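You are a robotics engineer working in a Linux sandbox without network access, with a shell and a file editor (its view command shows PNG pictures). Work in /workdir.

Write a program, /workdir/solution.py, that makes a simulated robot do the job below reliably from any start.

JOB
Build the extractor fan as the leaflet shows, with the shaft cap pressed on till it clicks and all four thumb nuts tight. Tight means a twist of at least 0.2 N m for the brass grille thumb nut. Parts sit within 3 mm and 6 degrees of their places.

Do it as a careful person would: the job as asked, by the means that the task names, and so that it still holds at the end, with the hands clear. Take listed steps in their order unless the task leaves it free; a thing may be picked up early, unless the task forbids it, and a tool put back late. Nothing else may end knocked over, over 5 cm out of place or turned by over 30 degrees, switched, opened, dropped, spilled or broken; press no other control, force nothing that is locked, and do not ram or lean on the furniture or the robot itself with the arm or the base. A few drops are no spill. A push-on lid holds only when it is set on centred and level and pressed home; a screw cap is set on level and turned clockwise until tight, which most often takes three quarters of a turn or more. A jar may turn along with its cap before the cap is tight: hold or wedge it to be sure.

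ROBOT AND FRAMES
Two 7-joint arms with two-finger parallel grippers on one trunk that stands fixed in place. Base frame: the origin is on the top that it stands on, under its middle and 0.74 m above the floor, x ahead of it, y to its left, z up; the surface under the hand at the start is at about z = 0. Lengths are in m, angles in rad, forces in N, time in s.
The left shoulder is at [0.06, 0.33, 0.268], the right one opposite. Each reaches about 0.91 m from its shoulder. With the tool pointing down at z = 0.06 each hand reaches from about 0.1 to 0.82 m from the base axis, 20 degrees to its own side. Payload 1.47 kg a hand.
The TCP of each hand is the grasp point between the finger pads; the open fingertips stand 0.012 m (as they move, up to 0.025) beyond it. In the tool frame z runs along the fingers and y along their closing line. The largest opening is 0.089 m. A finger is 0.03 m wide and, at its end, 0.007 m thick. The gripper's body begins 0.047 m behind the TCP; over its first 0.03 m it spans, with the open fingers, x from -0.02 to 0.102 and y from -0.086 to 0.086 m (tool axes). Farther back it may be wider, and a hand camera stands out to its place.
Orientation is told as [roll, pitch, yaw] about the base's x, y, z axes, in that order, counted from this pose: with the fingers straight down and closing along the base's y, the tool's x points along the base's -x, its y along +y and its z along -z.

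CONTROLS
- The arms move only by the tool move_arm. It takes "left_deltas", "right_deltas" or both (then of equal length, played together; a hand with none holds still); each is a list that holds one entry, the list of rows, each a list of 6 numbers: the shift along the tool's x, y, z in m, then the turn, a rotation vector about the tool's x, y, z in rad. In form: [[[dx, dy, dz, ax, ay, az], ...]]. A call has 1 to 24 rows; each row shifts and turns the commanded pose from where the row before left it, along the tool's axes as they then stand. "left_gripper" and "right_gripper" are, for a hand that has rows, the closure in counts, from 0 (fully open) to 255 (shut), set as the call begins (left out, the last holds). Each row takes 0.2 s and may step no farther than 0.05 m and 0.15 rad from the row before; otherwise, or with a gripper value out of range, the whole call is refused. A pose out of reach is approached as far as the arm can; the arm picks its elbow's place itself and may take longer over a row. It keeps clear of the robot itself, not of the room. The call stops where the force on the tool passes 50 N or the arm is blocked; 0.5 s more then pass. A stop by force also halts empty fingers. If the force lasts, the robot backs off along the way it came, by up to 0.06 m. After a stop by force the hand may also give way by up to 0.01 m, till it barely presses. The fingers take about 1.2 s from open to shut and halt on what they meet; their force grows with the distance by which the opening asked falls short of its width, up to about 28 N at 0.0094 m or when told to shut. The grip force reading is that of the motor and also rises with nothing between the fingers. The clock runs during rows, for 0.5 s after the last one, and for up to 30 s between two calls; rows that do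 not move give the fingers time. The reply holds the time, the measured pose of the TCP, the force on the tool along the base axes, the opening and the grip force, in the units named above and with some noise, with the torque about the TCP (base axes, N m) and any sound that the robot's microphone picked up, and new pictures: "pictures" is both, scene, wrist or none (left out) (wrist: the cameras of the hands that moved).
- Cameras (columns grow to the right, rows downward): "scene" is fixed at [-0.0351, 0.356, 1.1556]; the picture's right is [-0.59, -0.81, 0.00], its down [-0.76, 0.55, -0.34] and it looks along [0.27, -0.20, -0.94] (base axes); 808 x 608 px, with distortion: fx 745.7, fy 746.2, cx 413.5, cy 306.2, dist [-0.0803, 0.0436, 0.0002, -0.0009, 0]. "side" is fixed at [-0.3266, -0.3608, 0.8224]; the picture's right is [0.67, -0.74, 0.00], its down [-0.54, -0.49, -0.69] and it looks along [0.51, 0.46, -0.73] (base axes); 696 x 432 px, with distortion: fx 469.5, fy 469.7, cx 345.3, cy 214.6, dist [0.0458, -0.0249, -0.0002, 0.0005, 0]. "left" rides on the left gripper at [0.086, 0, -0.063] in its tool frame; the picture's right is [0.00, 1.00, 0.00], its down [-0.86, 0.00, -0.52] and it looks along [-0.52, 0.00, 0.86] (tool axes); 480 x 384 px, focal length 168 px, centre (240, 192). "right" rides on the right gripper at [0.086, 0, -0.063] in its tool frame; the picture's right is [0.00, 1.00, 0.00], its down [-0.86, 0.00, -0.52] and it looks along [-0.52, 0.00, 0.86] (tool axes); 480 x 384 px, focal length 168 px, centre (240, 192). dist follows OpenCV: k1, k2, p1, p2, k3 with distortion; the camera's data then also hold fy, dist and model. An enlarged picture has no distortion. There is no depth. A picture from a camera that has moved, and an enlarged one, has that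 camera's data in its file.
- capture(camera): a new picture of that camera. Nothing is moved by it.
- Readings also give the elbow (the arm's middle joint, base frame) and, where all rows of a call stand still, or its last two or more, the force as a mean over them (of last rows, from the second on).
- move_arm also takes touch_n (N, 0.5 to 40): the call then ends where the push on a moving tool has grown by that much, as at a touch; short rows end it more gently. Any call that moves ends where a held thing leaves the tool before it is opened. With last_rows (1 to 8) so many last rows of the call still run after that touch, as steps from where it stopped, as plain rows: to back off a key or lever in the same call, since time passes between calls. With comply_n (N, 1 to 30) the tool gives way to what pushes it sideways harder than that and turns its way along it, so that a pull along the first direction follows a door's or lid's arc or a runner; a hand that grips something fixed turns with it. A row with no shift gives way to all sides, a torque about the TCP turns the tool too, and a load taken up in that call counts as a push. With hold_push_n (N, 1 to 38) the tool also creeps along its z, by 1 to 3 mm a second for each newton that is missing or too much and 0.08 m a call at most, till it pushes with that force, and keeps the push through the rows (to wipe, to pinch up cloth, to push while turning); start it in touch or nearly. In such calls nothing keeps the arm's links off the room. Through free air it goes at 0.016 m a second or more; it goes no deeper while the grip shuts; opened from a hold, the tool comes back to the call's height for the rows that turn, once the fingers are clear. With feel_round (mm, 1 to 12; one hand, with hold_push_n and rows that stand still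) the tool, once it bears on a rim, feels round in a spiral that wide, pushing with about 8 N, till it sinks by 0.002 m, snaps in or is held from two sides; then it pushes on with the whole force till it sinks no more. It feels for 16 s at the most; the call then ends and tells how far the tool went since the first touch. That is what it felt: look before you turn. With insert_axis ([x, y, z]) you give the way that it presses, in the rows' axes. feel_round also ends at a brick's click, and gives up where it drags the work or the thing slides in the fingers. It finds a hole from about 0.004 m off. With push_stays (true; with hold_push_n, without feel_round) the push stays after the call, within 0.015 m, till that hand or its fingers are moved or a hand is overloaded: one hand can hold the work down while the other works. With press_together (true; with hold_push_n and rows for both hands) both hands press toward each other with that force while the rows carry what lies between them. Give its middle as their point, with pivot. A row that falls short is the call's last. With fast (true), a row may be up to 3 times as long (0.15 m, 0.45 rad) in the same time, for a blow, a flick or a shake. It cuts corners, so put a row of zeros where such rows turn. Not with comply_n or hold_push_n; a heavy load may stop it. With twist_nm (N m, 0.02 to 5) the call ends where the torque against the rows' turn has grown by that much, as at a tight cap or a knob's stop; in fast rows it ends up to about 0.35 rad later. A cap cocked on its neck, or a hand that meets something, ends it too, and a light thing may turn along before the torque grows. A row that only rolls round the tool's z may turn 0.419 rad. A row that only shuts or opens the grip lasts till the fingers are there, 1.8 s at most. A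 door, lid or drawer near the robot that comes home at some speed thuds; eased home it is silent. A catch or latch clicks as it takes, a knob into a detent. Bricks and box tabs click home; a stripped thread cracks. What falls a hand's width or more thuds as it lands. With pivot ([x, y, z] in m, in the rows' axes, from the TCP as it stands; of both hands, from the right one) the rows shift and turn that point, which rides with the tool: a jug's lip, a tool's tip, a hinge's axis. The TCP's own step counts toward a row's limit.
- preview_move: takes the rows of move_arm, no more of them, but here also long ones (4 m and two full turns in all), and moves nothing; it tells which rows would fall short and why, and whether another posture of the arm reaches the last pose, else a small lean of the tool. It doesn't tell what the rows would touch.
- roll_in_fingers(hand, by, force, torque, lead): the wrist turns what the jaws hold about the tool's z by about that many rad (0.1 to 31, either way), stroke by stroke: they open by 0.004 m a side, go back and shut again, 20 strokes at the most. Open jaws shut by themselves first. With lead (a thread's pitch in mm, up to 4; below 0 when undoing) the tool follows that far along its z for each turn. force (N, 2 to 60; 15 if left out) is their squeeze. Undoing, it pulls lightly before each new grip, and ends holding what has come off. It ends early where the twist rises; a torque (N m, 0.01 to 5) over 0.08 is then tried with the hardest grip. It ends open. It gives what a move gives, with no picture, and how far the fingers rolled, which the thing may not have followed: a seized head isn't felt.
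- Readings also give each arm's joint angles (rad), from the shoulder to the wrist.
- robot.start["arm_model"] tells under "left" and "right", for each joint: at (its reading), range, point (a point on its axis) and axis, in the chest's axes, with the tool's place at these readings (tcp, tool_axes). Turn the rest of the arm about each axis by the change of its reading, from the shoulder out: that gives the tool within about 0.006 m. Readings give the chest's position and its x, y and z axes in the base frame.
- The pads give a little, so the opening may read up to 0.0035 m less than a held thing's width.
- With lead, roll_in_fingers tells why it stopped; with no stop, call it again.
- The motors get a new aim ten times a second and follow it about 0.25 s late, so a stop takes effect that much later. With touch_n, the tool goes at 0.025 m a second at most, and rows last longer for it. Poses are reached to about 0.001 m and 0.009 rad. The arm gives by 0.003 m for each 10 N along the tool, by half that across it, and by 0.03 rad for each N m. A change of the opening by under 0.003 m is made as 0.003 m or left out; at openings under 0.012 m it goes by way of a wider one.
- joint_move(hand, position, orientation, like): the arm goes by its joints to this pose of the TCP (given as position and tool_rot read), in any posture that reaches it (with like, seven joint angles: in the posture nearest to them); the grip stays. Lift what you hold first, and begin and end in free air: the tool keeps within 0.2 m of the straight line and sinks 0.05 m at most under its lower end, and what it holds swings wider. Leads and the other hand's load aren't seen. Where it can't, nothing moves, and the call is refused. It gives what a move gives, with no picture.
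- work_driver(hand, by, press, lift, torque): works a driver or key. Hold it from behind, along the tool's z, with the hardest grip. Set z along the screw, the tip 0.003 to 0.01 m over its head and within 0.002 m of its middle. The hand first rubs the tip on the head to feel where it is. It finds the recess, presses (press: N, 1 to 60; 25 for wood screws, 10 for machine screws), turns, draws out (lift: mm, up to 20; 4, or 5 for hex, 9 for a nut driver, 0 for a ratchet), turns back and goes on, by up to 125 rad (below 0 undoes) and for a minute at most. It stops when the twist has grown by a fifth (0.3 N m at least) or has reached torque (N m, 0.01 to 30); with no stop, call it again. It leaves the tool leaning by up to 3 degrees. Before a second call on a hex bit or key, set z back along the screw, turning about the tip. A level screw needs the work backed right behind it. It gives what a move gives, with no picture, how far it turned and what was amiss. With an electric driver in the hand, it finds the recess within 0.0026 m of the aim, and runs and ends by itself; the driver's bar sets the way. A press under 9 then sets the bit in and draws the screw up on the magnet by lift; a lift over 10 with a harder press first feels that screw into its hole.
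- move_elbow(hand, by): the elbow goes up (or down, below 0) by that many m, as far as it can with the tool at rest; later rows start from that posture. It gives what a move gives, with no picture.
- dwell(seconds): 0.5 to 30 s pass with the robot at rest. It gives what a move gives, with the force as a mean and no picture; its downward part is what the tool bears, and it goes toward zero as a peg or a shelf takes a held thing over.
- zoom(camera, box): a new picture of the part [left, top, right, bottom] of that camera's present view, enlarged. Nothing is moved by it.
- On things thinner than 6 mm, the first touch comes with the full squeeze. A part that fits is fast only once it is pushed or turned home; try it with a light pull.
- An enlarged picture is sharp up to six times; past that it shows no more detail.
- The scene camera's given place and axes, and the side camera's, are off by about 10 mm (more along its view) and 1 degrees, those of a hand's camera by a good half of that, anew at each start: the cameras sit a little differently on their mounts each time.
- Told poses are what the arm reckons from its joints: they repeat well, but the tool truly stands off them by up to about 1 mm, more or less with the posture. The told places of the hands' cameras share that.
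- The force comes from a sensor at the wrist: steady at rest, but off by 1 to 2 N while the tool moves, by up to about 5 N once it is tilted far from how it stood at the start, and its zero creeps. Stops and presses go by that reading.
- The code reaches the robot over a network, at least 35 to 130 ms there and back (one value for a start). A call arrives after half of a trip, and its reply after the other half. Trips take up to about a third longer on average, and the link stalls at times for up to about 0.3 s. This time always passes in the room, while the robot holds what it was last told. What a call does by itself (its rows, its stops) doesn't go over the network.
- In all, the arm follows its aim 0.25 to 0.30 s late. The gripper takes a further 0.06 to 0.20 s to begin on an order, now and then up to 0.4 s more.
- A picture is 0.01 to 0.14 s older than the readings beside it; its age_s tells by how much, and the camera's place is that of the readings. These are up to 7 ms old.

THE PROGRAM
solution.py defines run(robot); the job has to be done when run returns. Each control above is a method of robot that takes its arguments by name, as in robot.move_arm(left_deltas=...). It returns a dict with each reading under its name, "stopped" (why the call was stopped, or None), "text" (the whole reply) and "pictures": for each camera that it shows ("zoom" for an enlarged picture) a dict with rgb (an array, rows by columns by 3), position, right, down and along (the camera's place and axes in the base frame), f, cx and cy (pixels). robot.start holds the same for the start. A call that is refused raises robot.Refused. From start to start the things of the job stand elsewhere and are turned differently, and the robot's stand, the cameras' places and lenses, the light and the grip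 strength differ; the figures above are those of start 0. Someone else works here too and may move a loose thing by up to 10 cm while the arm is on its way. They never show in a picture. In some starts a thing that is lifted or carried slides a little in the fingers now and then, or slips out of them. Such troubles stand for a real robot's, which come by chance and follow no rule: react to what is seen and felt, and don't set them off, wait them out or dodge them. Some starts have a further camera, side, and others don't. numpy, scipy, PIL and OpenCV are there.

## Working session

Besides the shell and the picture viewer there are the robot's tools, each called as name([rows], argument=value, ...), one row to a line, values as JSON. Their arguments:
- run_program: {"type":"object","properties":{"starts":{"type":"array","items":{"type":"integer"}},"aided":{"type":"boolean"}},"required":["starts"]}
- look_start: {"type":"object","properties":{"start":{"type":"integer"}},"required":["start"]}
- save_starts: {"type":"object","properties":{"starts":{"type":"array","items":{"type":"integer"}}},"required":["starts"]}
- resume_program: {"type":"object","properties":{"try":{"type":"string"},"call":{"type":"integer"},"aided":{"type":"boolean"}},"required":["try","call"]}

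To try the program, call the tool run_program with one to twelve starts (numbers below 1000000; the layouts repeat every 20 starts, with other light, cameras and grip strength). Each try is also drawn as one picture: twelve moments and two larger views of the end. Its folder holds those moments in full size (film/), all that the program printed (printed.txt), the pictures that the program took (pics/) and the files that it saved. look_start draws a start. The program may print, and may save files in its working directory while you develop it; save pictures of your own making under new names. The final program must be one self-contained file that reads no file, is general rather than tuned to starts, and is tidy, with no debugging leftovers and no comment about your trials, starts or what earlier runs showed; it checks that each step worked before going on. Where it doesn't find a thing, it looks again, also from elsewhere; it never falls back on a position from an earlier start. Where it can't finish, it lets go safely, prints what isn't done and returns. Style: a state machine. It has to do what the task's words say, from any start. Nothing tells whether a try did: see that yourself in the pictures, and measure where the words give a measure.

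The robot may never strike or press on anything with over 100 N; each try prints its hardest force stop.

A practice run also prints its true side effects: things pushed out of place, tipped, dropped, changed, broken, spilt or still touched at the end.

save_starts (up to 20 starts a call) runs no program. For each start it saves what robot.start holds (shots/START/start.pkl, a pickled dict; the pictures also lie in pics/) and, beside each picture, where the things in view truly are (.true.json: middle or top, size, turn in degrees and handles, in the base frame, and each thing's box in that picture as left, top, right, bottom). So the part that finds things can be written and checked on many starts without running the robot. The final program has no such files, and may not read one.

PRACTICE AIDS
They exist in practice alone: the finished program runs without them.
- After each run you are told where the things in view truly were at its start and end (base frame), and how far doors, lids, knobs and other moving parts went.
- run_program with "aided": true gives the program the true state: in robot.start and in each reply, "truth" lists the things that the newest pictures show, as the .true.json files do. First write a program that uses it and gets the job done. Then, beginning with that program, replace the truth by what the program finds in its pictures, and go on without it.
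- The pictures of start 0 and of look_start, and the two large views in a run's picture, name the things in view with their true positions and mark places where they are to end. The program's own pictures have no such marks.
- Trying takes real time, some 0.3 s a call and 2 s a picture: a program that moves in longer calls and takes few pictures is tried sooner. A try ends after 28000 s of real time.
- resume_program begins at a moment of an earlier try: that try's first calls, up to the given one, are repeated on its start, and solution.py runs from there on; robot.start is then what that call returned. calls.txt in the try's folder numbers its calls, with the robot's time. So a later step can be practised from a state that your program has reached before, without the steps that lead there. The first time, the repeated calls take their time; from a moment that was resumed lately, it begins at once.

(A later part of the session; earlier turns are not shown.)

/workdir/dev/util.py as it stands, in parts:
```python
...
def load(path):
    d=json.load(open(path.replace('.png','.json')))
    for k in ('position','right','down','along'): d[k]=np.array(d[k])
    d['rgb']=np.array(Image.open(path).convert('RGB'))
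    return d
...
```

View /workdir/v/a.png

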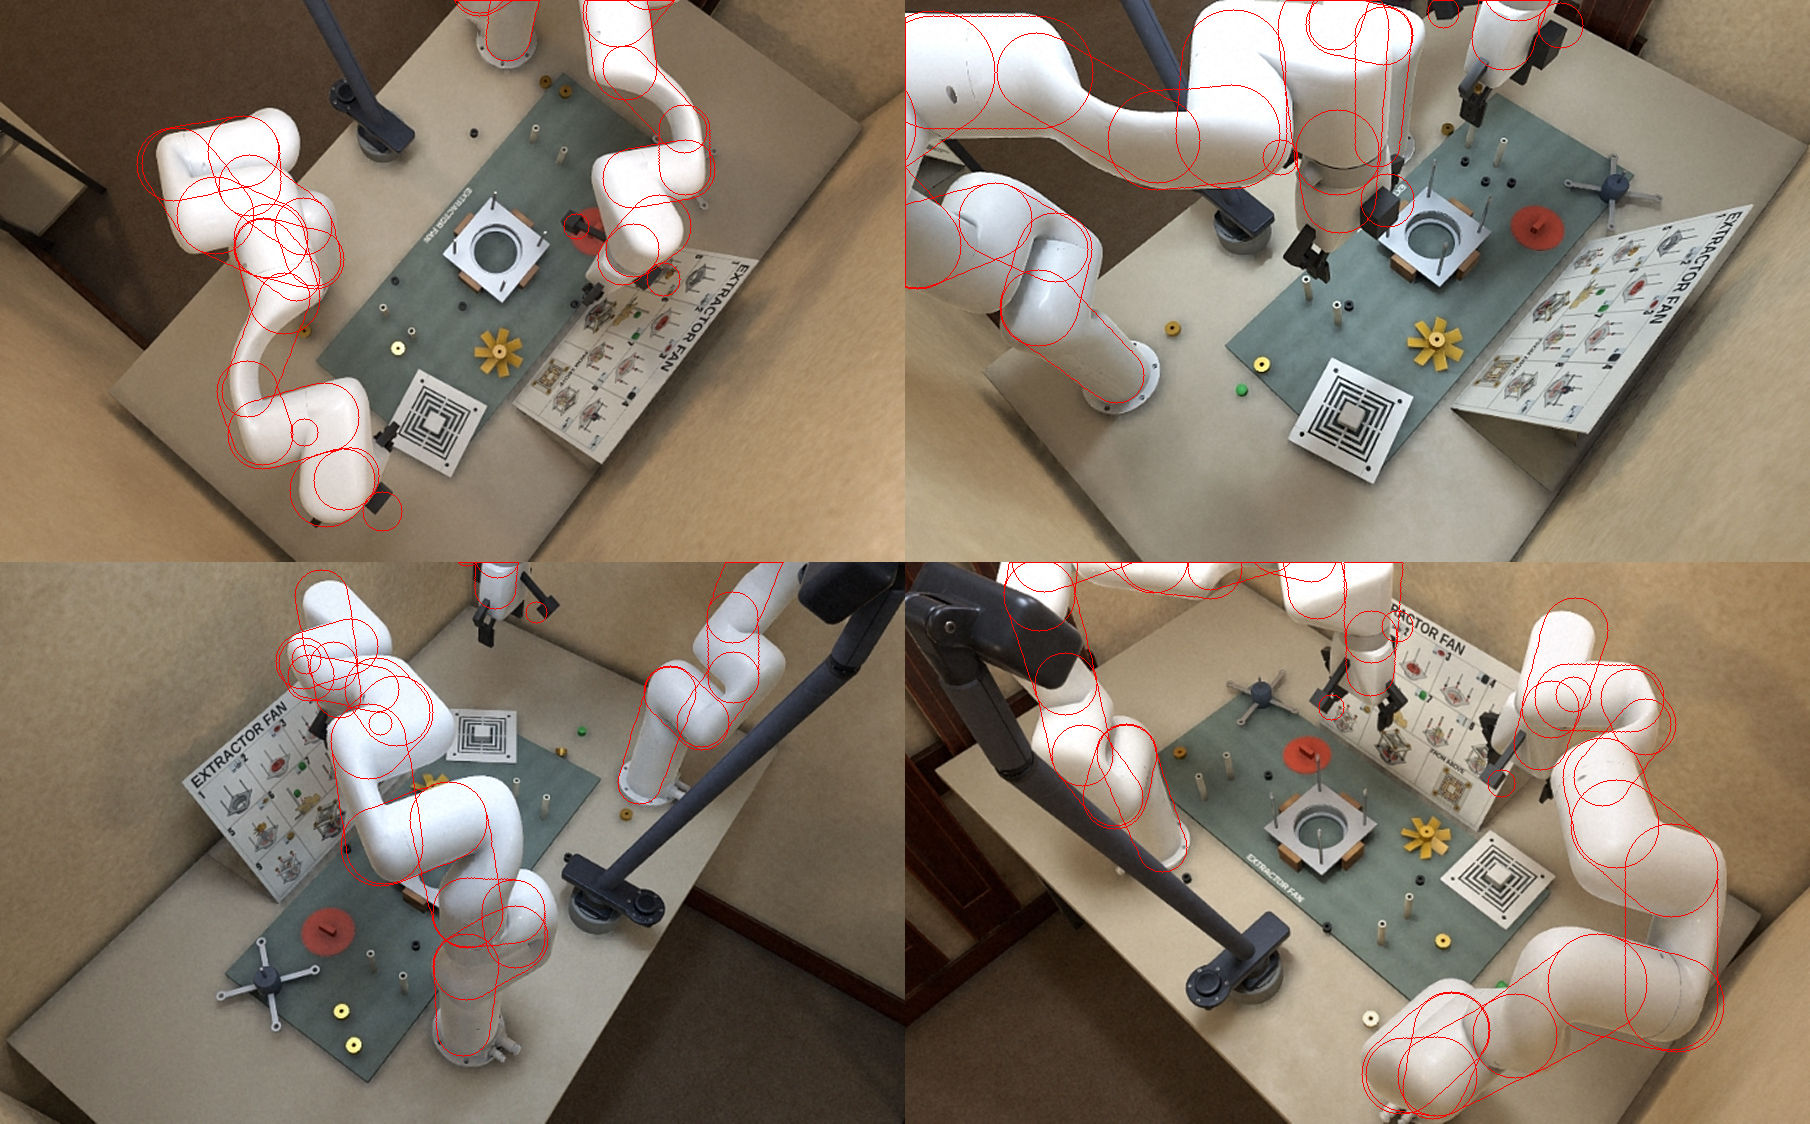

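```bash
cd /workdir && cat > dev/kin0.py <<'E'
import numpy as np, time, pickle
from scipy.spatial.transform import Rotation as Rot
R0=np.diag([-1.,1,-1])
def rot(rpy): return Rot.from_euler('xyz',rpy).as_matrix()@R0
def rod(a,t):
    K=np.array([[0,-a[2],a[1]],[a[2],0,-a[0]],[-a[1],a[0],0]])
    return np.eye(3)+np.sin(t)*K+(1-np.cos(t))*K@K
class Kin:
    def __init__(s,start,h):
        m=start['arm_model'][h]; c=np.array(start['chest position']); C=np.array(start['chest axes']).T
        s.q0=np.array(m['at']); s.lim=np.array(m['range'])
        s.P=np.array(m['point'])@C.T+c; s.A=np.array(m['axis'])@C.T; s.A/=np.linalg.norm(s.A,axis=1)[:,None]
        s.tcp=C@np.array(m['tcp'])+c; s.T=C@np.array(m['tool_axes']).T
    def fk(s,q):
        R=np.eye(3); t=np.zeros(3); P=[];A=[]
        for i in range(7):
            P.append(R@s.P[i]+t); A.append(R@s.A[i])
            Q=rod(s.A[i],q[i]-s.q0[i]); t=t+R@(s.P[i]-Q@s.P[i]); R=R@Q
        return R@s.tcp+t,R@s.T,np.array(P),np.array(A)
    def jac(s,q):
        p,R,P,A=s.fk(q)
        return p,R,np.vstack([np.cross(A,p-P).T,A.T])
    def track(s,q,p1,R1,n=50):
        q=np.array(q,float); p0,Ra,_=s.jac(q); rv=Rot.from_matrix(R1@Ra.T).as_rotvec()
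        for i in range(1,n+3):
            f=min(1,i/n)
            p,R,J=s.jac(q)
            e=np.r_[p0+(p1-p0)*f-p,Rot.from_matrix(Rot.from_rotvec(rv*f).as_matrix()@Ra@R.T).as_rotvec()]
            q+=np.linalg.pinv(J)@e
        return q
if __name__=='__main__':
    d=pickle.load(open('/workdir/shots/3/start.pkl','rb'))
    for h,p,qe in(('left',[0.35,0.549,0.349],[0.888,-0.974,-0.897,2.011,-0.717,1.799,-3.065]),('right',[0.3,-0.55,0.35],[-1.152,-0.543,0.298,2.168,0.154,1.499,2.238])):
        k=Kin(d,h); print(k.track(k.q0,np.array(p),R0).round(3),qe,k.fk(qe)[0])
E
python3 dev/kin0.py
```

```text
[-0.211 -0.416 -0.342  2.073 -0.137  1.464 -3.653] [0.888, -0.974, -0.897, 2.011, -0.717, 1.799, -3.065] [0.34981886 0.5487453  0.34752088]
[-1.165 -0.547  0.307  2.168  0.158  1.501  2.23 ] [-1.152, -0.543, 0.298, 2.168, 0.154, 1.499, 2.238] [ 0.30044047 -0.55019246  0.34937765]
```

```bash
cd /workdir && cat > dev/exp_base.py <<'E'
import numpy as np, time, pickle
from scipy.spatial.transform import Rotation as Rot
R0=np.diag([-1.,1,-1])
def rot(rpy): return Rot.from_euler('xyz',rpy).as_matrix()@R0
def rpy(R): return Rot.from_matrix(R@R0.T).as_euler('xyz')
def down(yaw,pitch=0): return Rot.from_euler('z',yaw).as_matrix()@Rot.from_euler('y',pitch).as_matrix()@R0
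def rod(a,t):
    K=np.array([[0,-a[2],a[1]],[a[2],0,-a[0]],[-a[1],a[0],0]])
    return np.eye(3)+np.sin(t)*K+(1-np.cos(t))*K@K
def fl(x): return [float(v) for v in x]
class Arm:
    def __init__(s,robot,h):
        start=robot.start; s.r=robot; s.h=h; s.last=start
        m=start['arm_model'][h]; c=np.array(start['chest position']); C=np.array(start['chest axes']).T
        s.q0=np.array(m['at']); s.lim=np.array(m['range'])
        s.P=np.array(m['point'])@C.T+c; s.A=np.array(m['axis'])@C.T; s.A/=np.linalg.norm(s.A,axis=1)[:,None]
        s.tcp=C@np.array(m['tcp'])+c; s.T=C@np.array(m['tool_axes']).T
        s.sg=-1 if h=='left' else 1
    def fk(s,q):
        R=np.eye(3); t=np.zeros(3); P=[];A=[]
        for i in range(7):
            P.append(R@s.P[i]+t); A.append(R@s.A[i])
            Q=rod(s.A[i],q[i]-s.q0[i]); t=t+R@(s.P[i]-Q@s.P[i]); R=R@Q
        return R@s.tcp+t,R@s.T,np.array(P),np.array(A)
    def ik(s,p1,R1,q3=0):
        p1=np.array(p1); d=p1-0.25*R1[:,2]-s.P[0]; az=np.arctan2(d[1],d[0])*s.sg
        q=np.array([az-q3,0,q3,1.2,0,1.2,0.])
        pp,R,_,_=s.fk(q); x=R.T@R1[:,0]; q[6]=s.sg*np.arctan2(x[1],x[0])
        for i in range(60):
            p,R,P,A=s.fk(q); J=np.vstack([np.cross(A,p-P).T,A.T]); J[:,2]=0
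            e=np.r_[p1-p,Rot.from_matrix(R1@R.T).as_rotvec()]
            dq=J.T@np.linalg.solve(J@J.T+1e-4*np.eye(6),e); q+=dq/max(1,abs(dq).max()/0.3)
        q[6]=(q[6]+np.pi)%(2*np.pi)-np.pi
        return q,np.linalg.norm(e)
    @property
    def p(s): return np.array(s.last[s.h+'_position'])
    @property
    def R(s): return rot(s.last[s.h+'_tool_rot'])
    def show(s,tag=''):
        L=s.last;h=s.h
        extra=[l for l in L['text'].split('\n') if not l.startswith(('left_','right_','chest','time','left joints','right joints'))]
        print(tag,'t',L['time'],h[0],L[h+'_position'],L[h+'_tool_rot'],'F',L[h+'_wrist_force'],'T',L[h+'_torque'],'w',L[h+'_width'],L[h+'_gripper_force'],extra)
    def jm(s,p,R,q3=0):
        q,e=s.ik(p,R,q3); t=time.time()
        try:
            s.last=s.r.joint_move(hand=s.h,position=fl(p),orientation=fl(rpy(R)),like=fl(q))
            s.show('jm'); print('   like',q.round(2),round(e,4),'got',s.last[s.h+'_joint angles'],'real',round(time.time()-t,2))
        except s.r.Refused as ex: print('REFUSED',ex,q.round(2),e)
    def rows(s,rows,grip=None,**k):
        if grip is not None: k[s.h+'_gripper']=grip
        s.last=s.r.move_arm(**{s.h+'_deltas':[[fl(r) for r in rows]]},**k); return s.last
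    def go(s,p,R=None,step=0.045,tag='go',still=0,**k):
        p0,Ra=s.p,s.R; p=np.array(p); R=Ra if R is None else R
        rv=Rot.from_matrix(Ra.T@R).as_rotvec()
        n=int(max(1,np.ceil(np.linalg.norm(p-p0)/step),np.ceil(np.linalg.norm(rv)/0.14)))
        rows=[[*((Ra@Rot.from_rotvec(rv*i/n).as_matrix()).T@(p-p0)/n),*(rv/n)] for i in range(n)]+[[0]*6]*still
        for i in range(0,len(rows),24):
            s.rows(rows[i:i+24],**k)
            if s.last['stopped']: break
        if tag: s.show(tag)
        return s.last
    def grip(s,c,n=1):
        s.rows([[0]*6]*n,grip=c); s.show('grip %d'%c)
    def zoom_at(s,X,half,pic=None):
        R=s.R; c=s.p+R@[0.086,0,-0.063]; ax=np.array([R@[0,1,0],R@[-0.8565,0,-0.5162],R@[-0.5162,0,0.8565]])
        v=ax@(np.array(X)-c); u=np.array([240,192])+167.9*v[:2]/v[2]; w=max(40,167.9*half/v[2]*1.25); h=w*0.8
        u=np.clip(u,[w,h],[480-w,384-h])
        return s.r.zoom(camera=s.h,box=[int(u[0]-w),int(u[1]-h),int(u[0]+w),int(u[1]+h)])['pictures']['zoom']
E
cat > dev/e1.py <<'E'
def run(robot):
    L=Arm(robot,'left'); Rr=Arm(robot,'right')
    H=np.array([0.31,-0.04,0.14])
    L.jm(H+[0,0,0.1],down(1.57))
    for d in ([0.0002,0,0],[0.0005,0,0],[0.001,0,0],[-0.0005,0,0],[0,0.0003,0],[0,0,0.0003],[0,0,0]):
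        L.rows([d+[0,0,0]]); L.show(str(d))
    L.go(H+[0,0,0.1],down(1.57)); L.go(H+[0,0,0.1],down(1.57))
    log=[]
    for yaw,pitch,off in ((1.57,0,[0,0,0.08]),(0,0,[0,0,0.08]),(3.14,0,[0,0,0.08]),(4.71,0,[0,0,0.08]),(2.4,-0.4,[-0.05,0.05,0.10]),(0.8,-0.4,[0.05,0.05,0.10]),(0.8,0.3,[-0.06,-0.06,0.08])):
        L.jm(H+off,down(yaw,pitch))
        t=time.time()
        p=L.zoom_at(H-[0,0,0.04],0.11)
        print(time.time()-t,{k:v for k,v in p.items() if k!='rgb'},p['rgb'].shape)
        log.append((L.p,L.R,p))
    L.jm(H+[0,0,0.1],down(1.57))
    for c in (0,100,160,200,230,255):
        L.grip(c); log.append((L.p,L.R,robot.capture(camera='left')['pictures']['left']))
    L.grip(0)
    pickle.dump(log,open('log.pkl','wb'))
    print(robot.preview_move(left_deltas=[[[0,0,0.0,0,0,0],[-0.7,0,0,0,0,0]]])['text'])
E
cat dev/exp_base.py dev/e1.py > solution.py; python3 - <<'E'
import sys,pickle; sys.path.insert(0,'/workdir/dev')
from exp_base import *
class R: start=pickle.load(open('/workdir/shots/3/start.pkl','rb'))
for h in ('left','right'):
  L=Arm(R,h)
  for y in (0,1.57,3.14,4.71): print(L.ik([0.31,-0.04,0.24],down(y)))
E
```

```text
(array([ 9.76717935e-01, -8.31544403e-02,  0.00000000e+00,  2.09960218e+00,
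        2.09608029e-05,  1.12518483e+00, -2.16490290e+00]), np.float64(2.666208304310045e-16))
(array([ 9.76627727e-01, -8.32032517e-02,  0.00000000e+00,  2.09965498e+00,
        2.09073906e-05,  1.12518084e+00, -5.94993085e-01]), np.float64(9.179989515826536e-17))
(array([ 9.76660758e-01, -8.33363258e-02,  0.00000000e+00,  2.09979891e+00,
        2.09116105e-05,  1.12517004e+00,  9.75039935e-01]), np.float64(2.6030261192696925e-16))
(array([ 9.76751025e-01, -8.32877211e-02,  0.00000000e+00,  2.09974634e+00,
        2.09650350e-05,  1.12517401e+00,  2.54513018e+00]), np.float64(4.695104823448426e-16))
(array([ 8.59811462e-01, -2.97884143e-01,  0.00000000e+00,  2.31166379e+00,
        9.59561223e-06,  1.12776541e+00, -2.28172658e+00]), np.float64(6.737544047682754e-16))
(array([ 8.59756308e-01, -2.97889629e-01,  0.00000000e+00,  2.31166872e+00,
        9.59238150e-06,  1.12776593e+00,  2.43140357e+00]), np.float64(5.243984744727749e-16))
(array([ 8.59752140e-01, -2.97816200e-01,  0.00000000e+00,  2.31160294e+00,
        9.63547442e-06,  1.12775827e+00,  8.61399387e-01]), np.float64(4.520469203420019e-16))
(array([ 8.59807284e-01, -2.97810597e-01,  0.00000000e+00,  2.31159792e+00,
        9.63877340e-06,  1.12775774e+00, -7.08545470e-01]), np.float64(4.556401861454295e-16))
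```

run_program(starts=[3])

```text
start 3: the program ran to its end; ended at 44 s after 39 calls; force stops 0; side effects: none; picture: runs/004_start3/film.png
truly, at the start (base frame, m): red draft flap middle [0.455, 0.12, 0.02], turned -90.0 degrees; fan motor middle [0.512, 0.323, 0.047], turned 27.0 degrees; yellow impeller middle [0.46, -0.19, 0.022], turned -90.0 degrees; white fan grille middle [0.449, -0.372, 0.019], turned 12.0 degrees; rubber grommet middle [0.515, -0.021, 0.015], turned 113.0 degrees; cream spacer sleeve middle [0.31, 0.19, 0.045], turned -90.0 degrees; rubber grommet middle [0.137, 0.129, 0.006], turned -180.0 degrees; cream spacer sleeve middle [0.24, 0.19, 0.045], turned -90.0 degrees; rubber grommet middle [0.348, -0.165, 0.015], turned -161.0 degrees; cream spacer sleeve middle [0.31, -0.27, 0.045], turned -90.0 degrees; rubber grommet middle [0.213, -0.211, 0.015], turned -52.0 degrees; cream spacer sleeve middle [0.24, -0.27, 0.045], turned -90.0 degrees; green shaft cap middle [0.278, -0.462, 0.008], turned -125.0 degrees; brass grille thumb nut middle [0.181, 0.309, 0.007], turned 122.0 degrees; brass grille thumb nut middle [0.228, 0.314, 0.016], turned 81.0 degrees; brass grille thumb nut middle [0.305, -0.309, 0.016], turned -141.0 degrees
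truly, at the end (base frame, m): red draft flap middle [0.455, 0.12, 0.02], turned -90.0 degrees; fan motor middle [0.512, 0.323, 0.047], turned 27.0 degrees; yellow impeller middle [0.46, -0.19, 0.022], turned -90.0 degrees; white fan grille middle [0.449, -0.372, 0.019], turned 12.0 degrees; rubber grommet middle [0.515, -0.021, 0.015], turned 113.0 degrees; cream spacer sleeve middle [0.31, 0.19, 0.045], turned -90.0 degrees; rubber grommet middle [0.137, 0.129, 0.006], turned -180.0 degrees; cream spacer sleeve middle [0.24, 0.19, 0.045], turned -90.0 degrees; rubber grommet middle [0.348, -0.165, 0.015], turned -161.0 degrees; cream spacer sleeve middle [0.31, -0.27, 0.045], turned -90.0 degrees; rubber grommet middle [0.213, -0.211, 0.015], turned -52.0 degrees; cream spacer sleeve middle [0.24, -0.27, 0.045], turned -90.0 degrees; green shaft cap middle [0.278, -0.462, 0.008], turned -125.0 degrees; brass grille thumb nut middle [0.181, 0.309, 0.007], turned 122.0 degrees; brass grille thumb nut middle [0.228, 0.314, 0.016], turned 81.0 degrees; brass grille thumb nut middle [0.305, -0.309, 0.016], turned -141.0 degrees
0.01 0.   1.97 0.08 1.56 0.2 ] 0.0 got [0.906, 0.007, 0.052, 1.969, 0.084, 1.553, 0.202] real 1.98
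0.7687797546386719 {'position': array([ 0.3377, -0.0601,  0.2653]), 'right': array([-6.728e-01, -7.399e-01,  7.000e-04]), 'down': array([-0.4347,  0.3961,  0.8089]), 'along': array([-0.5987,  0.5439, -0.588 ]), 'f': 216.7, 'cx': 234.8, 'cy': 247.7, 'age_s': 0.095} (384, 480, 3)
jm t 28.6 l [0.3596, 0.0097, 0.2402] [0.0, -0.401, 0.798] F [0.2, 0.1, 0.0] T [-0.03, 0.02, 0.01] w 0.0888 0.1 []
   like [ 1.01 -0.05  0.    2.09 -0.41  1.23 -1.17] 0.0 got [0.908, -0.049, 0.101, 2.086, -0.408, 1.232, -1.173] real 1.36
0.3341386318206787 {'position': array([ 0.2876, -0.0652,  0.2647]), 'right': array([-0.7166,  0.6975,  0.0013]), 'down': array([0.4105, 0.4203, 0.8093]), 'along': array([ 0.5639,  0.5805, -0.5875]), 'f': 216.1, 'cx': 239.4, 'cy': 247.1, 'age_s': 0.076} (384, 480, 3)
jm t 30.5 l [0.2497, -0.0996, 0.2198] [-0.002, 0.295, 0.796] F [-0.2, 0.0, 0.0] T [0.01, -0.02, 0.02] w 0.0888 0.0 []
   like [ 1.04 -0.05  0.    2.15  0.35  0.98 -1.49] 0.0 got [0.932, -0.045, 0.103, 2.154, 0.349, 0.983, -1.496] real 1.02
0.328310489654541 {'position': array([ 0.2052, -0.1456,  0.3052]), 'right': array([-7.149e-01,  6.992e-01, -5.000e-04]), 'down': array([0.6781, 0.6933, 0.2442]), 'along': array([ 0.1711,  0.1743, -0.9697]), 'f': 410.7, 'cx': 242.4, 'cy': 29.4, 'age_s': 0.087} (384, 480, 3)
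jm t 32.5 l [0.31, -0.0403, 0.2399] [0.0, 0.0, 1.571] F [0.2, 0.1, 0.0] T [-0.02, 0.02, 0.01] w 0.0888 0.2 []
   like [ 0.98 -0.08  0.    2.1   0.    1.13 -0.59] 0.0 got [0.852, -0.084, 0.122, 2.098, 0.01, 1.126, -0.602] real 1.1
grip 0 t 33.5 l [0.3099, -0.0403, 0.2401] [0.002, -0.002, 1.569] F [-0.1, 0.1, 0.1] T [-0.01, -0.01, 0.02] w 0.0888 0.0 []
grip 100 t 35.1 l [0.3099, -0.0402, 0.24] [0.002, -0.002, 1.569] F [0.0, 0.1, 0.0] T [-0.02, 0.0, 0.02] w 0.0541 0.0 []
grip 160 t 36.6 l [0.3099, -0.0403, 0.24] [0.002, -0.002, 1.569] F [0.1, 0.1, 0.1] T [-0.01, 0.01, 0.01] w 0.0327 0.1 []
grip 200 t 38.0 l [0.3099, -0.0403, 0.2399] [0.002, -0.002, 1.569] F [0.1, 0.1, 0.1] T [-0.01, 0.01, 0.01] w 0.0188 0.0 []
grip 230 t 39.5 l [0.3099, -0.0403, 0.2399] [0.002, -0.002, 1.569] F [0.1, 0.1, 0.2] T [-0.01, 0.02, 0.01] w 0.0079 0.0 []
grip 255 t 41.0 l [0.3099, -0.0403, 0.2399] [0.002, -0.002, 1.569] F [0.1, 0.1, 0.1] T [-0.01, 0.01, 0.01] w 0.0 22.5 []
grip 0 t 43.4 l [0.3099, -0.0403, 0.2397] [0.002, -0.002, 1.567] F [0.1, 0.1, 0.0] T [-0.01, 0.02, 0.01] w 0.0888 0.0 []
every row is in reach
```

```bash
cd /workdir && head -24 runs/004_start3/printed.txt | cut -c1-200; ls runs/004_start3 runs/004_start3/pics; cat > dev/mont.py <<'E'
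import sys,glob
from PIL import Image, ImageDraw
def mont(files,cols=4,w=480,out='/workdir/v/a.png'):
    ims=[Image.open(f).convert('RGB') if isinstance(f,str) else Image.fromarray(f) for f in files]
    h=int(w*ims[0].height/ims[0].width); rows=(len(ims)+cols-1)//cols
    M=Image.new('RGB',(cols*w,rows*h))
    for i,im in enumerate(ims):
        im=im.resize((w,h),Image.BICUBIC)
        if isinstance(files[i],str): ImageDraw.Draw(im).text((3,3),files[i].split('/')[-1][:-4],fill=(255,0,255))
        M.paste(im,((i%cols)*w,(i//cols)*h))
    M.save(out)
if __name__=='__main__':
    run=glob.glob(f'/workdir/runs/{int(sys.argv[1]):03d}_*')[0]
    fs=sorted(f for f in glob.glob(run+'/pics/*.png') if not f.split('/')[-1].startswith('000'))
    fs=eval('fs[%s]'%sys.argv[2]) if ':' in sys.argv[2] else [fs[int(i)] for i in sys.argv[2].split(',')]
    mont(fs,int(sys.argv[3]) if len(sys.argv)>3 else 4,int(sys.argv[4]) if len(sys.argv)>4 else 480)
E
python3 dev/mont.py 4 0:12
```

```text
jm t 2.9 l [0.3096, -0.0401, 0.2399] [-0.005, 0.003, 1.573] F [0.0, -0.1, 0.1] T [0.02, 0.0, 0.01] w 0.0888 0.0 []
   like [ 0.98 -0.08  0.    2.1   0.    1.13 -0.59] 0.0 got [0.927, -0.087, 0.051, 2.105, 0.002, 1.119, -0.593] real 1.8
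[0.0002, 0, 0] t 3.9 l [0.3098, -0.0402, 0.2399] [-0.003, 0.003, 1.571] F [-0.1, 0.0, 0.0] T [0.01, -0.02, 0.01] w 0.0888 0.0 []
[0.0005, 0, 0] t 4.8 l [0.3099, -0.0402, 0.2399] [-0.003, 0.003, 1.571] F [-0.1, -0.1, 0.0] T [0.01, -0.02, 0.02] w 0.0888 0.0 []
[0.001, 0, 0] t 5.7 l [0.3099, -0.0413, 0.24] [-0.003, 0.003, 1.571] F [0.1, 0.1, 0.0] T [-0.01, 0.01, 0.01] w 0.0888 0.0 []
[-0.0005, 0, 0] t 6.6 l [0.3099, -0.0412, 0.24] [-0.003, 0.003, 1.571] F [-0.1, 0.2, 0.1] T [-0.02, -0.01, 0.01] w 0.0888 0.0 []
[0, 0.0003, 0] t 7.5 l [0.3099, -0.0412, 0.24] [-0.003, 0.003, 1.571] F [0.0, 0.2, 0.0] T [-0.02, 0.01, 0.01] w 0.0888 0.0 []
[0, 0, 0.0003] t 8.4 l [0.3099, -0.0412, 0.24] [-0.003, 0.003, 1.571] F [-0.1, 0.1, 0.0] T [-0.02, -0.02, 0.01] w 0.0888 0.1 []
[0, 0, 0] t 9.3 l [0.3099, -0.0412, 0.24] [-0.003, 0.003, 1.571] F [-0.1, 0.2, 0.1] T [-0.03, -0.01, 0.01] w 0.0888 0.1 []
go t 10.2 l [0.3102, -0.0402, 0.24] [0.004, -0.006, 1.571] F [0.1, 0.1, 0.2] T [-0.01, 0.01, 0.0] w 0.0888 0.0 []
go t 11.1 l [0.31, -0.0391, 0.2395] [-0.003, 0.002, 1.57] F [-0.2, 0.0, 0.1] T [0.01, -0.02, 0.01] w 0.0888 0.0 []
jm t 12.1 l [0.3102, -0.0403, 0.2198] [-0.002, 0.0, 1.57] F [0.0, 0.0, -0.1] T [0.0, 0.01, 0.0] w 0.0888 0.1 []
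   like [ 0.98 -0.07  0.    2.14  0.    1.07 -0.59] 0.0 got [0.922, -0.065, 0.054, 2.138, 0.002, 1.068, -0.595] real 0.85
0.41283392906188965 {'position': array([ 0.3103, -0.1264,  0.2827]), 'right': array([-1.e+00,  1.e-03, -3.e-04]), 'down': array([6.000e-04, 8.555e-01, 5.177e-01]), 'along': array([ 8.000e-04,  5.177e-
jm t 14.9 l [0.31, -0.0395, 0.2197] [-0.004, 0.0, -0.002] F [-0.1, 0.1, 0.2] T [-0.01, -0.02, 0.01] w 0.0888 0.1 []
   like [ 0.98 -0.07  0.    2.14  0.    1.07 -2.16] 0.0 got [0.939, -0.068, 0.035, 2.143, 0.005, 1.063, -2.171] real 1.56
0.32307910919189453 {'position': array([ 0.2245, -0.0395,  0.283 ]), 'right': array([ 0.0015,  1.    , -0.0046]), 'down': array([0.8564, 0.001 , 0.5162]), 'along': array([ 0.5162, -0.0047, -0.8564]), 
jm t 19.5 l [0.3097, -0.0399, 0.22] [-0.003, -0.004, 3.14] F [-0.2, 0.1, 0.1] T [-0.01, -0.03, 0.01] w 0.0888 0.0 []
   like [ 0.98 -0.07  0.    2.14  0.    1.07  0.98] 0.0 got [0.792, -0.063, 0.18, 2.135, 0.014, 1.073, 0.965] real 2.48
0.545107364654541 {'position': array([ 0.397 , -0.0405,  0.283 ]), 'right': array([-0.002 , -1.    , -0.0028]), 'down': array([-8.537e-01,  3.000e-04,  5.207e-01]), 'along': array([-0.5207,  0.0034, -
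jm t 22.3 l [0.3099, -0.0396, 0.2202] [0.0, -0.004, -1.571] F [0.0, 0.2, 0.2] T [-0.02, 0.01, 0.01] w 0.0888 0.0 []
   like [ 0.98 -0.07  0.    2.14  0.    1.07  2.55] 0.0 got [0.93, -0.068, 0.044, 2.142, 0.007, 1.065, 2.541] real 1.49
0.41086769104003906 {'position': array([0.3107, 0.0467, 0.2832]), 'right': array([ 1.    , -0.0017, -0.0018]), 'down': array([-5.000e-04, -8.536e-01,  5.210e-01]), 'along': array([-0.0025, -0.521 , -0
jm t 26.0 l [0.2599, 0.0097, 0.2403] [0.0, -0.398, 2.403] F [-0.5, 0.2, 0.4] T [-0.04, -0.09, -0.01] w 0.0888 0.1 []
runs/004_start3:
calls.txt
film
film.png
log.pkl
pics
printed.txt
solution.py

runs/004_start3/pics:
000_left.json
000_left.png
000_right.json
000_right.png
000_scene.json
000_scene.png
000_side.json
000_side.png
014_zoom.json
014_zoom.png
016_zoom.json
016_zoom.png
019_zoom.json
019_zoom.png
021_zoom.json
021_zoom.png
024_zoom.json
024_zoom.png
026_zoom.json
026_zoom.png
028_zoom.json
028_zoom.png
032_left.json
032_left.png
034_left.json
034_left.png
036_left.json
036_left.png
039_left.json
039_left.png
041_left.json
041_left.png
043_left.json
043_left.png
```

View /workdir/v/a.png

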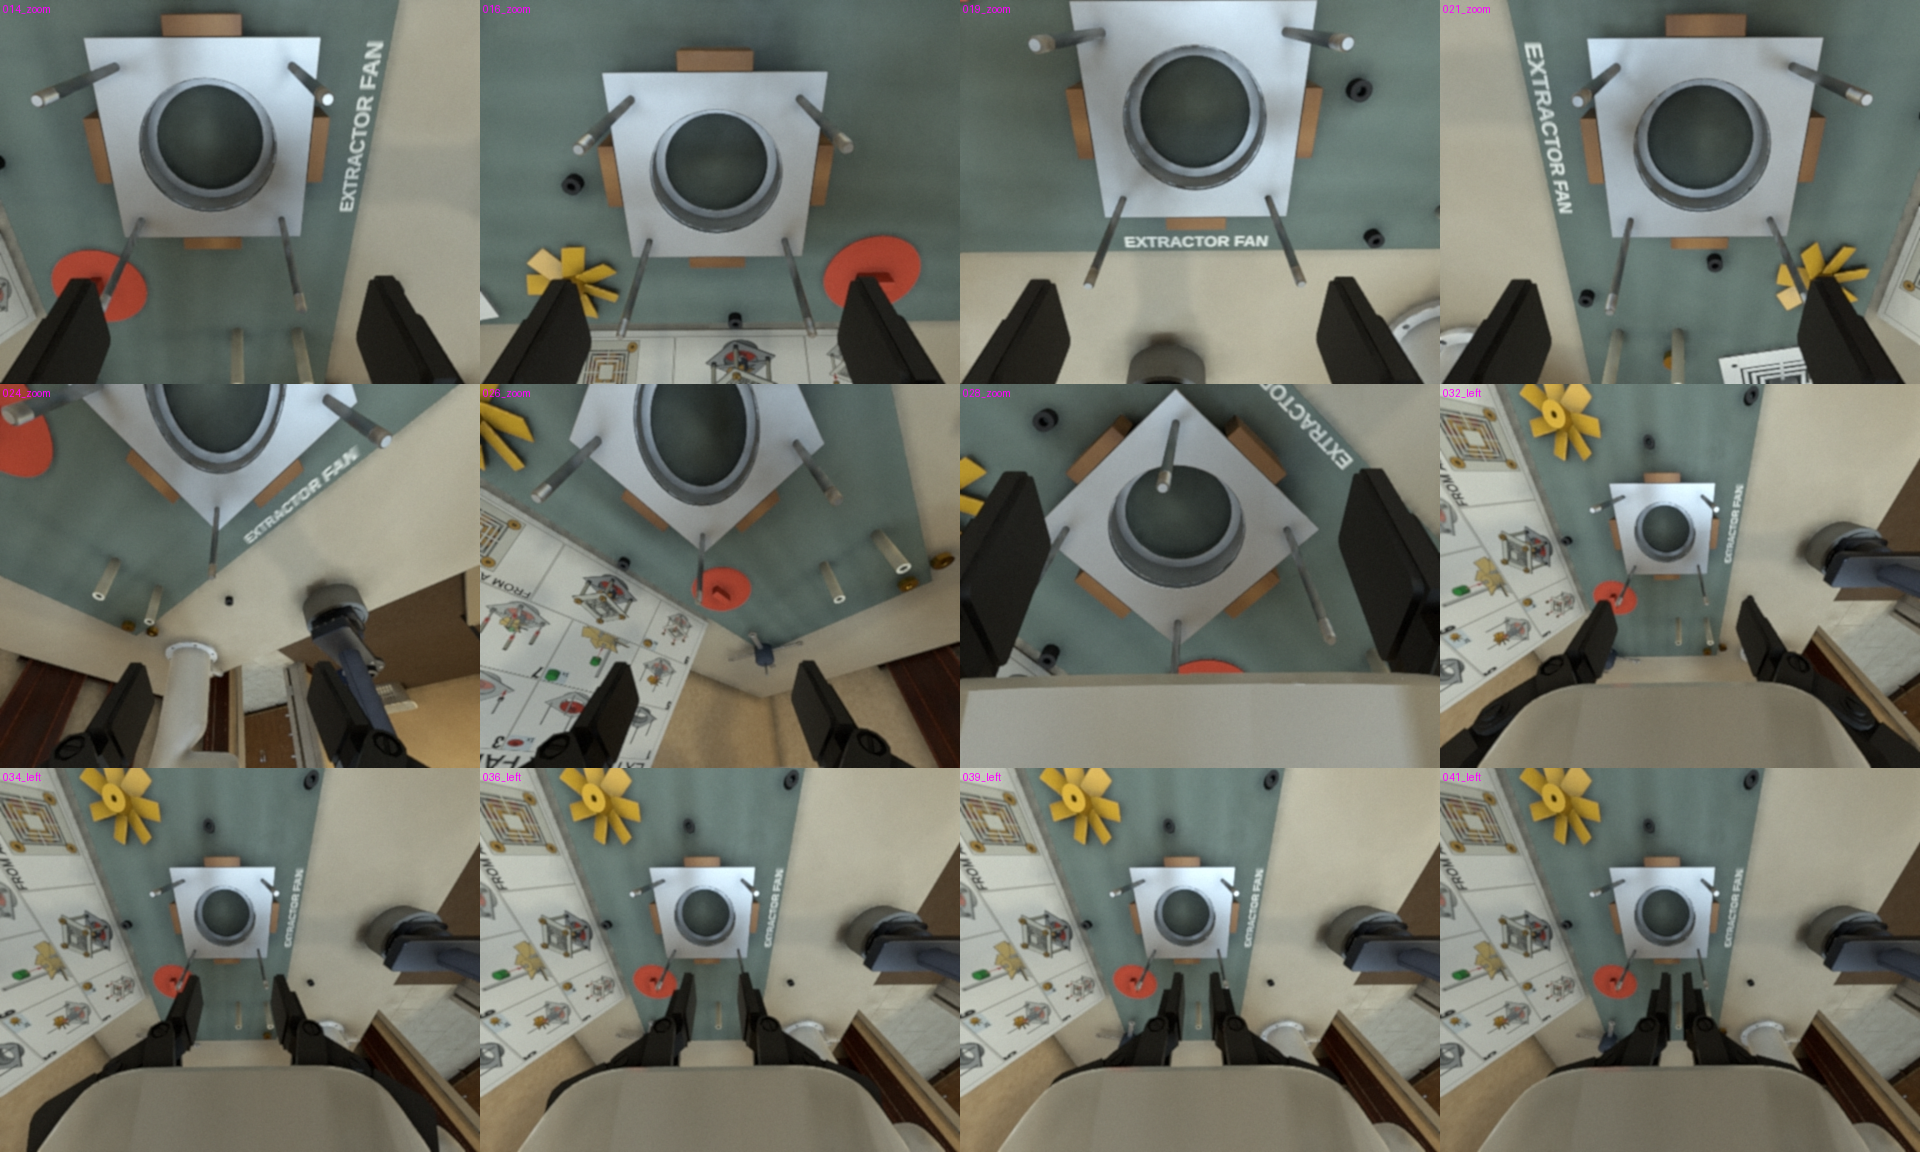

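```bash
cd /workdir && cat > dev/e2.py <<'E'
def run(robot):
    L=Arm(robot,'left'); Rr=Arm(robot,'right')
    H=np.array([0.31,-0.04,0.14]); rng=np.random.default_rng(0)
    L.jm(H+[0,0,0.1],down(1.57))
    pc=H+[0,0,0.1]; Rc=down(1.57); log=[]
    for size,n,still in ((0.0007,8,0),(0.002,8,0),(0.006,8,0),(0.002,8,3),(0.02,8,0)):
        for i in range(n):
            d=rng.normal(size=3); d*=size/np.linalg.norm(d)
            L.rows([[*(Rc.T@d),0,0,0]]+[[0]*6]*still); pc=pc+d
            log.append((size,still,d,L.p-pc,Rot.from_matrix(L.R@Rc.T).as_rotvec(),L.last['left_joint angles']))
    pickle.dump(log,open('fine.pkl','wb'))
    log=[]
    def views(A,X,half,yaws,h=0.075,name=''):
        for y in yaws:
            A.jm(np.array(X)+[0,0,h+0.06],down(y)); A.go(np.array(X)+[0,0,h],down(y),tag=None)
            log.append((name,A.h,A.p,A.R,A.zoom_at(X,half)))
            A.go(np.array(X)+[0,0,h+0.06],down(y),tag=None)
    for off,y in (([-0.058,-0.058,0],3.9),([-0.058,0.058,0],2.4),([0.06,0.058,0],0.8)):
        views(L,H+[0.01,0,0]+off,0.02,[y],0.045,'stud')
    L.jm([0.455,0.12,0.25],down(0))
    views(L,[0.455,0.12,0.02],0.06,[0,1.57],0.12,'flap')
    views(L,[0.512,0.323,0.05],0.1,[0,1.57],0.13,'motor')
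    views(L,[0.31,0.19,0.06],0.04,[0,3.14],0.07,'sleeve')
    L.jm([0.3,0.3,0.3],down(2.0))
    Rr.jm([0.4,-0.3,0.25],down(0+0.6*-1))
    views(Rr,[0.46,-0.19,0.022],0.055,[-0.6,-1.8],0.09,'imp')
    views(Rr,[0.449,-0.372,0.02],0.11,[-0.6,-1.8],0.15,'grille')
    views(Rr,[0.348,-0.165,0.015],0.02,[-1.57],0.11,'grommet')
    views(Rr,[0.305,-0.309,0.016],0.02,[-3.14],0.11,'nut')
    views(Rr,[0.278,-0.462,0.008],0.02,[-3.14,-4.7],0.05,'cap')
    pickle.dump(log,open('log.pkl','wb'))
    Rr.jm([0.35,-0.3,0.3],down(-3.14))
    # gripper seen from the side by the other hand
    Rr.jm([0.35,-0.15,0.33],down(-3.14))
    L.jm([0.35,0.15,0.42],down(4.71,-0.9))
    log=[]
    for y in (-3.14,-1.57):
        Rr.jm([0.35,-0.15,0.33],down(y))
        for c in (0,200):
            Rr.grip(c)
            log.append((Rr.p,Rr.R,L.p,L.R,L.zoom_at([0.35,-0.15,0.40],0.12)))
    pickle.dump(log,open('log2.pkl','wb'))
E
cat dev/exp_base.py dev/e2.py > solution.py
```

```text
(no output)
```

run_program(starts=[3], aided=true)

```text
start 3: the program ran to its end; ended at 160 s after 125 calls; force stops 0; side effects: none; picture: runs/005_start3/film.png
truly, at the start (base frame, m): red draft flap middle [0.455, 0.12, 0.02], turned -90.0 degrees; fan motor middle [0.512, 0.323, 0.047], turned 27.0 degrees; yellow impeller middle [0.46, -0.19, 0.022], turned -90.0 degrees; white fan grille middle [0.449, -0.372, 0.019], turned 12.0 degrees; rubber grommet middle [0.515, -0.021, 0.015], turned 113.0 degrees; cream spacer sleeve middle [0.31, 0.19, 0.045], turned -90.0 degrees; rubber grommet middle [0.137, 0.129, 0.006], turned -180.0 degrees; cream spacer sleeve middle [0.24, 0.19, 0.045], turned -90.0 degrees; rubber grommet middle [0.348, -0.165, 0.015], turned -161.0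 degrees; cream spacer sleeve middle [0.31, -0.27, 0.045], turned -90.0 degrees; rubber grommet middle [0.213, -0.211, 0.015], turned -52.0 degrees; cream spacer sleeve middle [0.24, -0.27, 0.045], turned -90.0 degrees; green shaft cap middle [0.278, -0.462, 0.008], turned -125.0 degrees; brass grille thumb nut middle [0.181, 0.309, 0.007], turned 122.0 degrees; brass grille thumb nut middle [0.228, 0.314, 0.016], turned 81.0 degrees; brass grille thumb nut middle [0.305, -0.309, 0.016], turned -141.0 degrees
truly, at the end (base frame, m): red draft flap middle [0.455, 0.12, 0.02], turned -90.0 degrees; fan motor middle [0.512, 0.323, 0.047], turned 27.0 degrees; yellow impeller middle [0.46, -0.19, 0.022], turned -90.0 degrees; white fan grille middle [0.449, -0.372, 0.019], turned 12.0 degrees; rubber grommet middle [0.515, -0.021, 0.015], turned 113.0 degrees; cream spacer sleeve middle [0.31, 0.19, 0.045], turned -90.0 degrees; rubber grommet middle [0.137, 0.129, 0.006], turned -180.0 degrees; cream spacer sleeve middle [0.24, 0.19, 0.045], turned -90.0 degrees; rubber grommet middle [0.348, -0.165, 0.015], turned -161.0 degrees; cream spacer sleeve middle [0.31, -0.27, 0.045], turned -90.0 degrees; rubber grommet middle [0.213, -0.211, 0.015], turned -52.0 degrees; cream spacer sleeve middle [0.24, -0.27, 0.045], turned -90.0 degrees; brass grille thumb nut middle [0.181, 0.309, 0.007], turned 122.0 degrees; brass grille thumb nut middle [0.228, 0.314, 0.016], turned 81.0 degrees; brass grille thumb nut middle [0.305, -0.309, 0.016], turned -141.0 degrees; brass grille thumb nut middle [0.141, -0.399, 0.007], turned -2.0 degrees
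8 0.0 []
   like [ 0.52 -0.42  0.    2.58  0.    0.98 -1.05] 0.0 got [0.518, -0.424, 0.005, 2.583, -0.002, 0.983, -1.045] real 1.37
jm t 128.9 r [0.3051, -0.3092, 0.1854] [-0.004, 0.002, -3.14] F [0.2, 0.3, -0.1] T [-0.05, 0.03, 0.0] w 0.0888 0.1 []
   like [ 0.09 -0.8   0.    2.81  0.    1.12  0.08] 0.0 got [0.08, -0.796, 0.002, 2.815, 0.005, 1.122, 0.079] real 1.72
jm t 133.2 r [0.278, -0.4619, 0.1171] [-0.005, 0.004, -3.138] F [0.1, 0.2, -0.3] T [-0.04, 0.03, 0.0] w 0.0888 0.0 []
   like [-0.54 -0.62  0.    2.93  0.    0.83 -0.55] 0.0 got [-0.527, -0.616, -0.024, 2.927, -0.01, 0.831, -0.545] real 1.17
jm t 138.2 r [0.2783, -0.4622, 0.1177] [0.002, 0.002, 1.58] F [0.3, 0.5, 0.1] T [-0.07, 0.03, 0.0] w 0.0888 0.0 []
   like [-0.54 -0.62  0.    2.93  0.    0.83  1.01] 0.0 got [-0.552, -0.616, 0.012, 2.923, 0.005, 0.834, 1.016] real 1.91
jm t 142.8 r [0.3497, -0.3002, 0.2998] [0.0, -0.002, 3.14] F [0.4, 0.1, 0.2] T [-0.01, 0.05, -0.01] w 0.0888 0.1 []
   like [ 0.1  -0.65  0.    2.4   0.    1.39  0.1 ] 0.0 got [0.091, -0.649, 0.009, 2.403, 0.005, 1.388, 0.099] real 1.63
jm t 145.0 r [0.3503, -0.1509, 0.3304] [0.002, 0.0, 3.14] F [0.1, 0.6, 0.2] T [-0.1, 0.02, -0.01] w 0.0888 0.2 []
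   like [ 0.56 -0.47  0.    2.19  0.    1.42  0.55] 0.0 got [0.538, -0.466, 0.012, 2.19, 0.003, 1.417, 0.55] real 1.6
jm t 148.7 l [0.35, 0.15, 0.4202] [0.004, -0.9, -1.579] F [-0.4, -0.6, -0.2] T [0.03, -0.04, 0.06] w 0.0888 0.1 []
   like [-0.04 -0.64  0.    2.31  0.9   1.55  1.47] 0.0 got [-0.051, -0.641, 0.005, 2.304, 0.902, 1.553, 1.464] real 2.66
jm t 150.4 r [0.3502, -0.1499, 0.3304] [0.002, 0.0, 3.142] F [0.1, 0.6, 0.0] T [-0.08, 0.01, 0.0] w 0.0888 0.0 []
   like [ 0.56 -0.47  0.    2.19  0.    1.42  0.55] 0.0 got [0.539, -0.464, 0.014, 2.19, 0.003, 1.417, 0.552] real 1.35
grip 0 t 151.3 r [0.3503, -0.15, 0.3303] [0.002, 0.0, 3.142] F [0.2, 0.4, -0.2] T [-0.06, 0.02, -0.01] w 0.0888 0.1 []
grip 200 t 153.4 r [0.3503, -0.15, 0.3302] [0.002, 0.0, 3.142] F [0.1, 0.5, -0.2] T [-0.09, 0.01, 0.0] w 0.0188 0.1 []
jm t 156.3 r [0.35, -0.1498, 0.33] [0.003, 0.0, -1.569] F [0.1, 0.3, 0.2] T [-0.05, 0.01, 0.0] w 0.0188 0.0 []
   like [ 0.56 -0.47  0.    2.19  0.    1.42 -1.02] 0.0 got [0.574, -0.468, -0.012, 2.196, -0.007, 1.412, -1.009] real 1.96
grip 0 t 158.2 r [0.35, -0.1498, 0.3299] [0.003, 0.0, -1.569] F [0.1, 0.3, 0.1] T [-0.05, 0.02, 0.0] w 0.0888 0.1 []
grip 200 t 160.2 r [0.3501, -0.1498, 0.3297] [0.003, 0.0, -1.569] F [0.4, 0.4, 0.2] T [-0.06, 0.05, 0.0] w 0.0191 0.0 []
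```

```bash
cd /workdir; python3 - <<'E'
import pickle,numpy as np
np.set_printoptions(precision=2,suppress=True,linewidth=200)
for size,still,d,e,r,q in pickle.load(open('runs/005_start3/fine.pkl','rb')):
    print(size,still,d*1000,'err',e*1000,'rot',r*1000)
E
grep -n -i -E "refus|leant|blocked" runs/005_start3/printed.txt; python3 dev/mont.py 5 0:20 5 400
```

```text
0.0007 0 [ 0.13 -0.14  0.67] err [-0.33 -0.06  0.23] rot [-3. -3.  1.]
0.0007 0 [ 0.11 -0.57  0.39] err [-0.44  0.51 -0.16] rot [-3. -3.  1.]
0.0007 0 [ 0.52  0.38 -0.28] err [0.24 0.13 0.22] rot [-3. -3.  1.]
0.0007 0 [-0.63 -0.31  0.02] err [-0.44  0.44  0.2 ] rot [-3. -3.  1.]
0.0007 0 [-0.61 -0.06 -0.33] err [0.18 0.5  0.53] rot [-3. -3.  1.]
0.0007 0 [-0.53 -0.39 -0.23] err [-0.29  0.1   0.66] rot [-3. -3.  1.]
0.0007 0 [ 0.26  0.65 -0.08] err [-0.35  0.25 -0.36] rot [-3. -3.  1.]
0.0007 0 [ 0.61 -0.3   0.16] err [0.34 0.55 0.38] rot [-3. -3.  1.]
0.002 0 [ 1.54  0.16 -1.27] err [0.   0.39 0.25] rot [-3. -3.  1.]
0.002 0 [-1.75 -0.87  0.42] err [ 0.25  0.06 -0.07] rot [-3. -3.  1.]
0.002 0 [-1.94 -0.4  -0.31] err [ 0.09 -0.44  0.23] rot [-3.   -5.    1.01]
0.002 0 [1.59 0.63 1.04] err [-0.3   0.13 -0.01] rot [-3. -3.  1.]
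0.002 0 [-1.27 -0.25  1.52] err [-0.13  0.08 -0.33] rot [-3. -3.  1.]
0.002 0 [ 1.21 -1.02  1.23] err [-0.34  0.1  -0.36] rot [-3. -3.  1.]
0.002 0 [1.71 0.99 0.34] err [0.46 0.01 0.31] rot [-3. -3.  1.]
0.002 0 [-0.25  1.18  1.59] err [ 0.61 -0.27 -0.38] rot [-3. -3.  1.]
0.006 0 [4.79 3.49 0.95] err [ 0.03  0.43 -0.53] rot [-3. -3.  1.]
0.006 0 [-5.27 -0.02  2.86] err [-0.4   0.35 -0.4 ] rot [-3.   -5.    1.01]
0.006 0 [-5.46  1.68  1.82] err [-0.23  0.08 -0.32] rot [-3. -3.  1.]
0.006 0 [ 2.74 -4.66 -2.6 ] err [-0.57 -0.06  0.38] rot [-3. -3.  1.]
0.006 0 [-1.22 -3.28  4.87] err [-0.15 -0.19  0.21] rot [-3.   -5.    1.01]
0.006 0 [-4.59  3.04 -2.39] err [-0.16 -0.03 -0.2 ] rot [-3. -3.  1.]
0.006 0 [4.41 3.67 1.76] err [-0.17  0.3   0.14] rot [-3. -3.  1.]
0.006 0 [-5.73  0.14  1.78] err [-0.04  0.06  0.06] rot [-3.   -5.    1.01]
0.002 3 [ 0.93 -0.57  1.68] err [-0.17 -0.47 -0.22] rot [-3. -3.  1.]
0.002 3 [-1.51 -0.76  1.07] err [-0.85 -0.51 -0.39] rot [-3. -3.  1.]
0.002 3 [0.05 1.99 0.19] err [-0.6  -0.6  -0.68] rot [-3. -3.  1.]
0.002 3 [-0.96 -0.57 -1.66] err [-0.54 -0.03  0.28] rot [-3. -3.  1.]
0.002 3 [-1.66  0.82  0.76] err [-0.08 -0.65  0.13] rot [-3. -3.  1.]
0.002 3 [ 1.15 -0.67  1.5 ] err [-0.53  0.02 -0.17] rot [-3. -3.  1.]
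0.002 3 [-0.35  1.9  -0.52] err [0.02 0.12 0.15] rot [-3. -3.  1.]
0.002 3 [-1.14  0.39  1.6 ] err [ 0.06 -0.06 -0.25] rot [-3. -3.  1.]
0.02 0 [  2.19  -7.95 -18.22] err [-0.43 -0.71 -0.03] rot [ 2. -2.  1.]
0.02 0 [-15.68   5.62  11.07] err [-0.55 -0.33 -0.2 ] rot [ 2. -2.  2.]
0.02 0 [ -2.36 -15.41  12.53] err [-0.49 -0.12 -0.52] rot [ 2. -0.  1.]
0.02 0 [-16.09  -8.96   7.8 ] err [-0.41 -0.56 -0.03] rot [ 2. -2.  1.]
0.02 0 [-19.1    3.28  -4.94] err [-0.6  -0.24 -0.19] rot [ 2. -2.  1.]
0.02 0 [ 9.03 -6.26 16.71] err [ 0.16 -0.38 -0.2 ] rot [ 2. -0.  1.]
0.02 0 [ 7.92 -8.65 16.2 ] err [-0.25  0.27 -0.6 ] rot [ 4. -0.  1.]
0.02 0 [ 9.01 10.47 14.46] err [-0.37 -0.31 -0.16] rot [0. 0. 1.]
```

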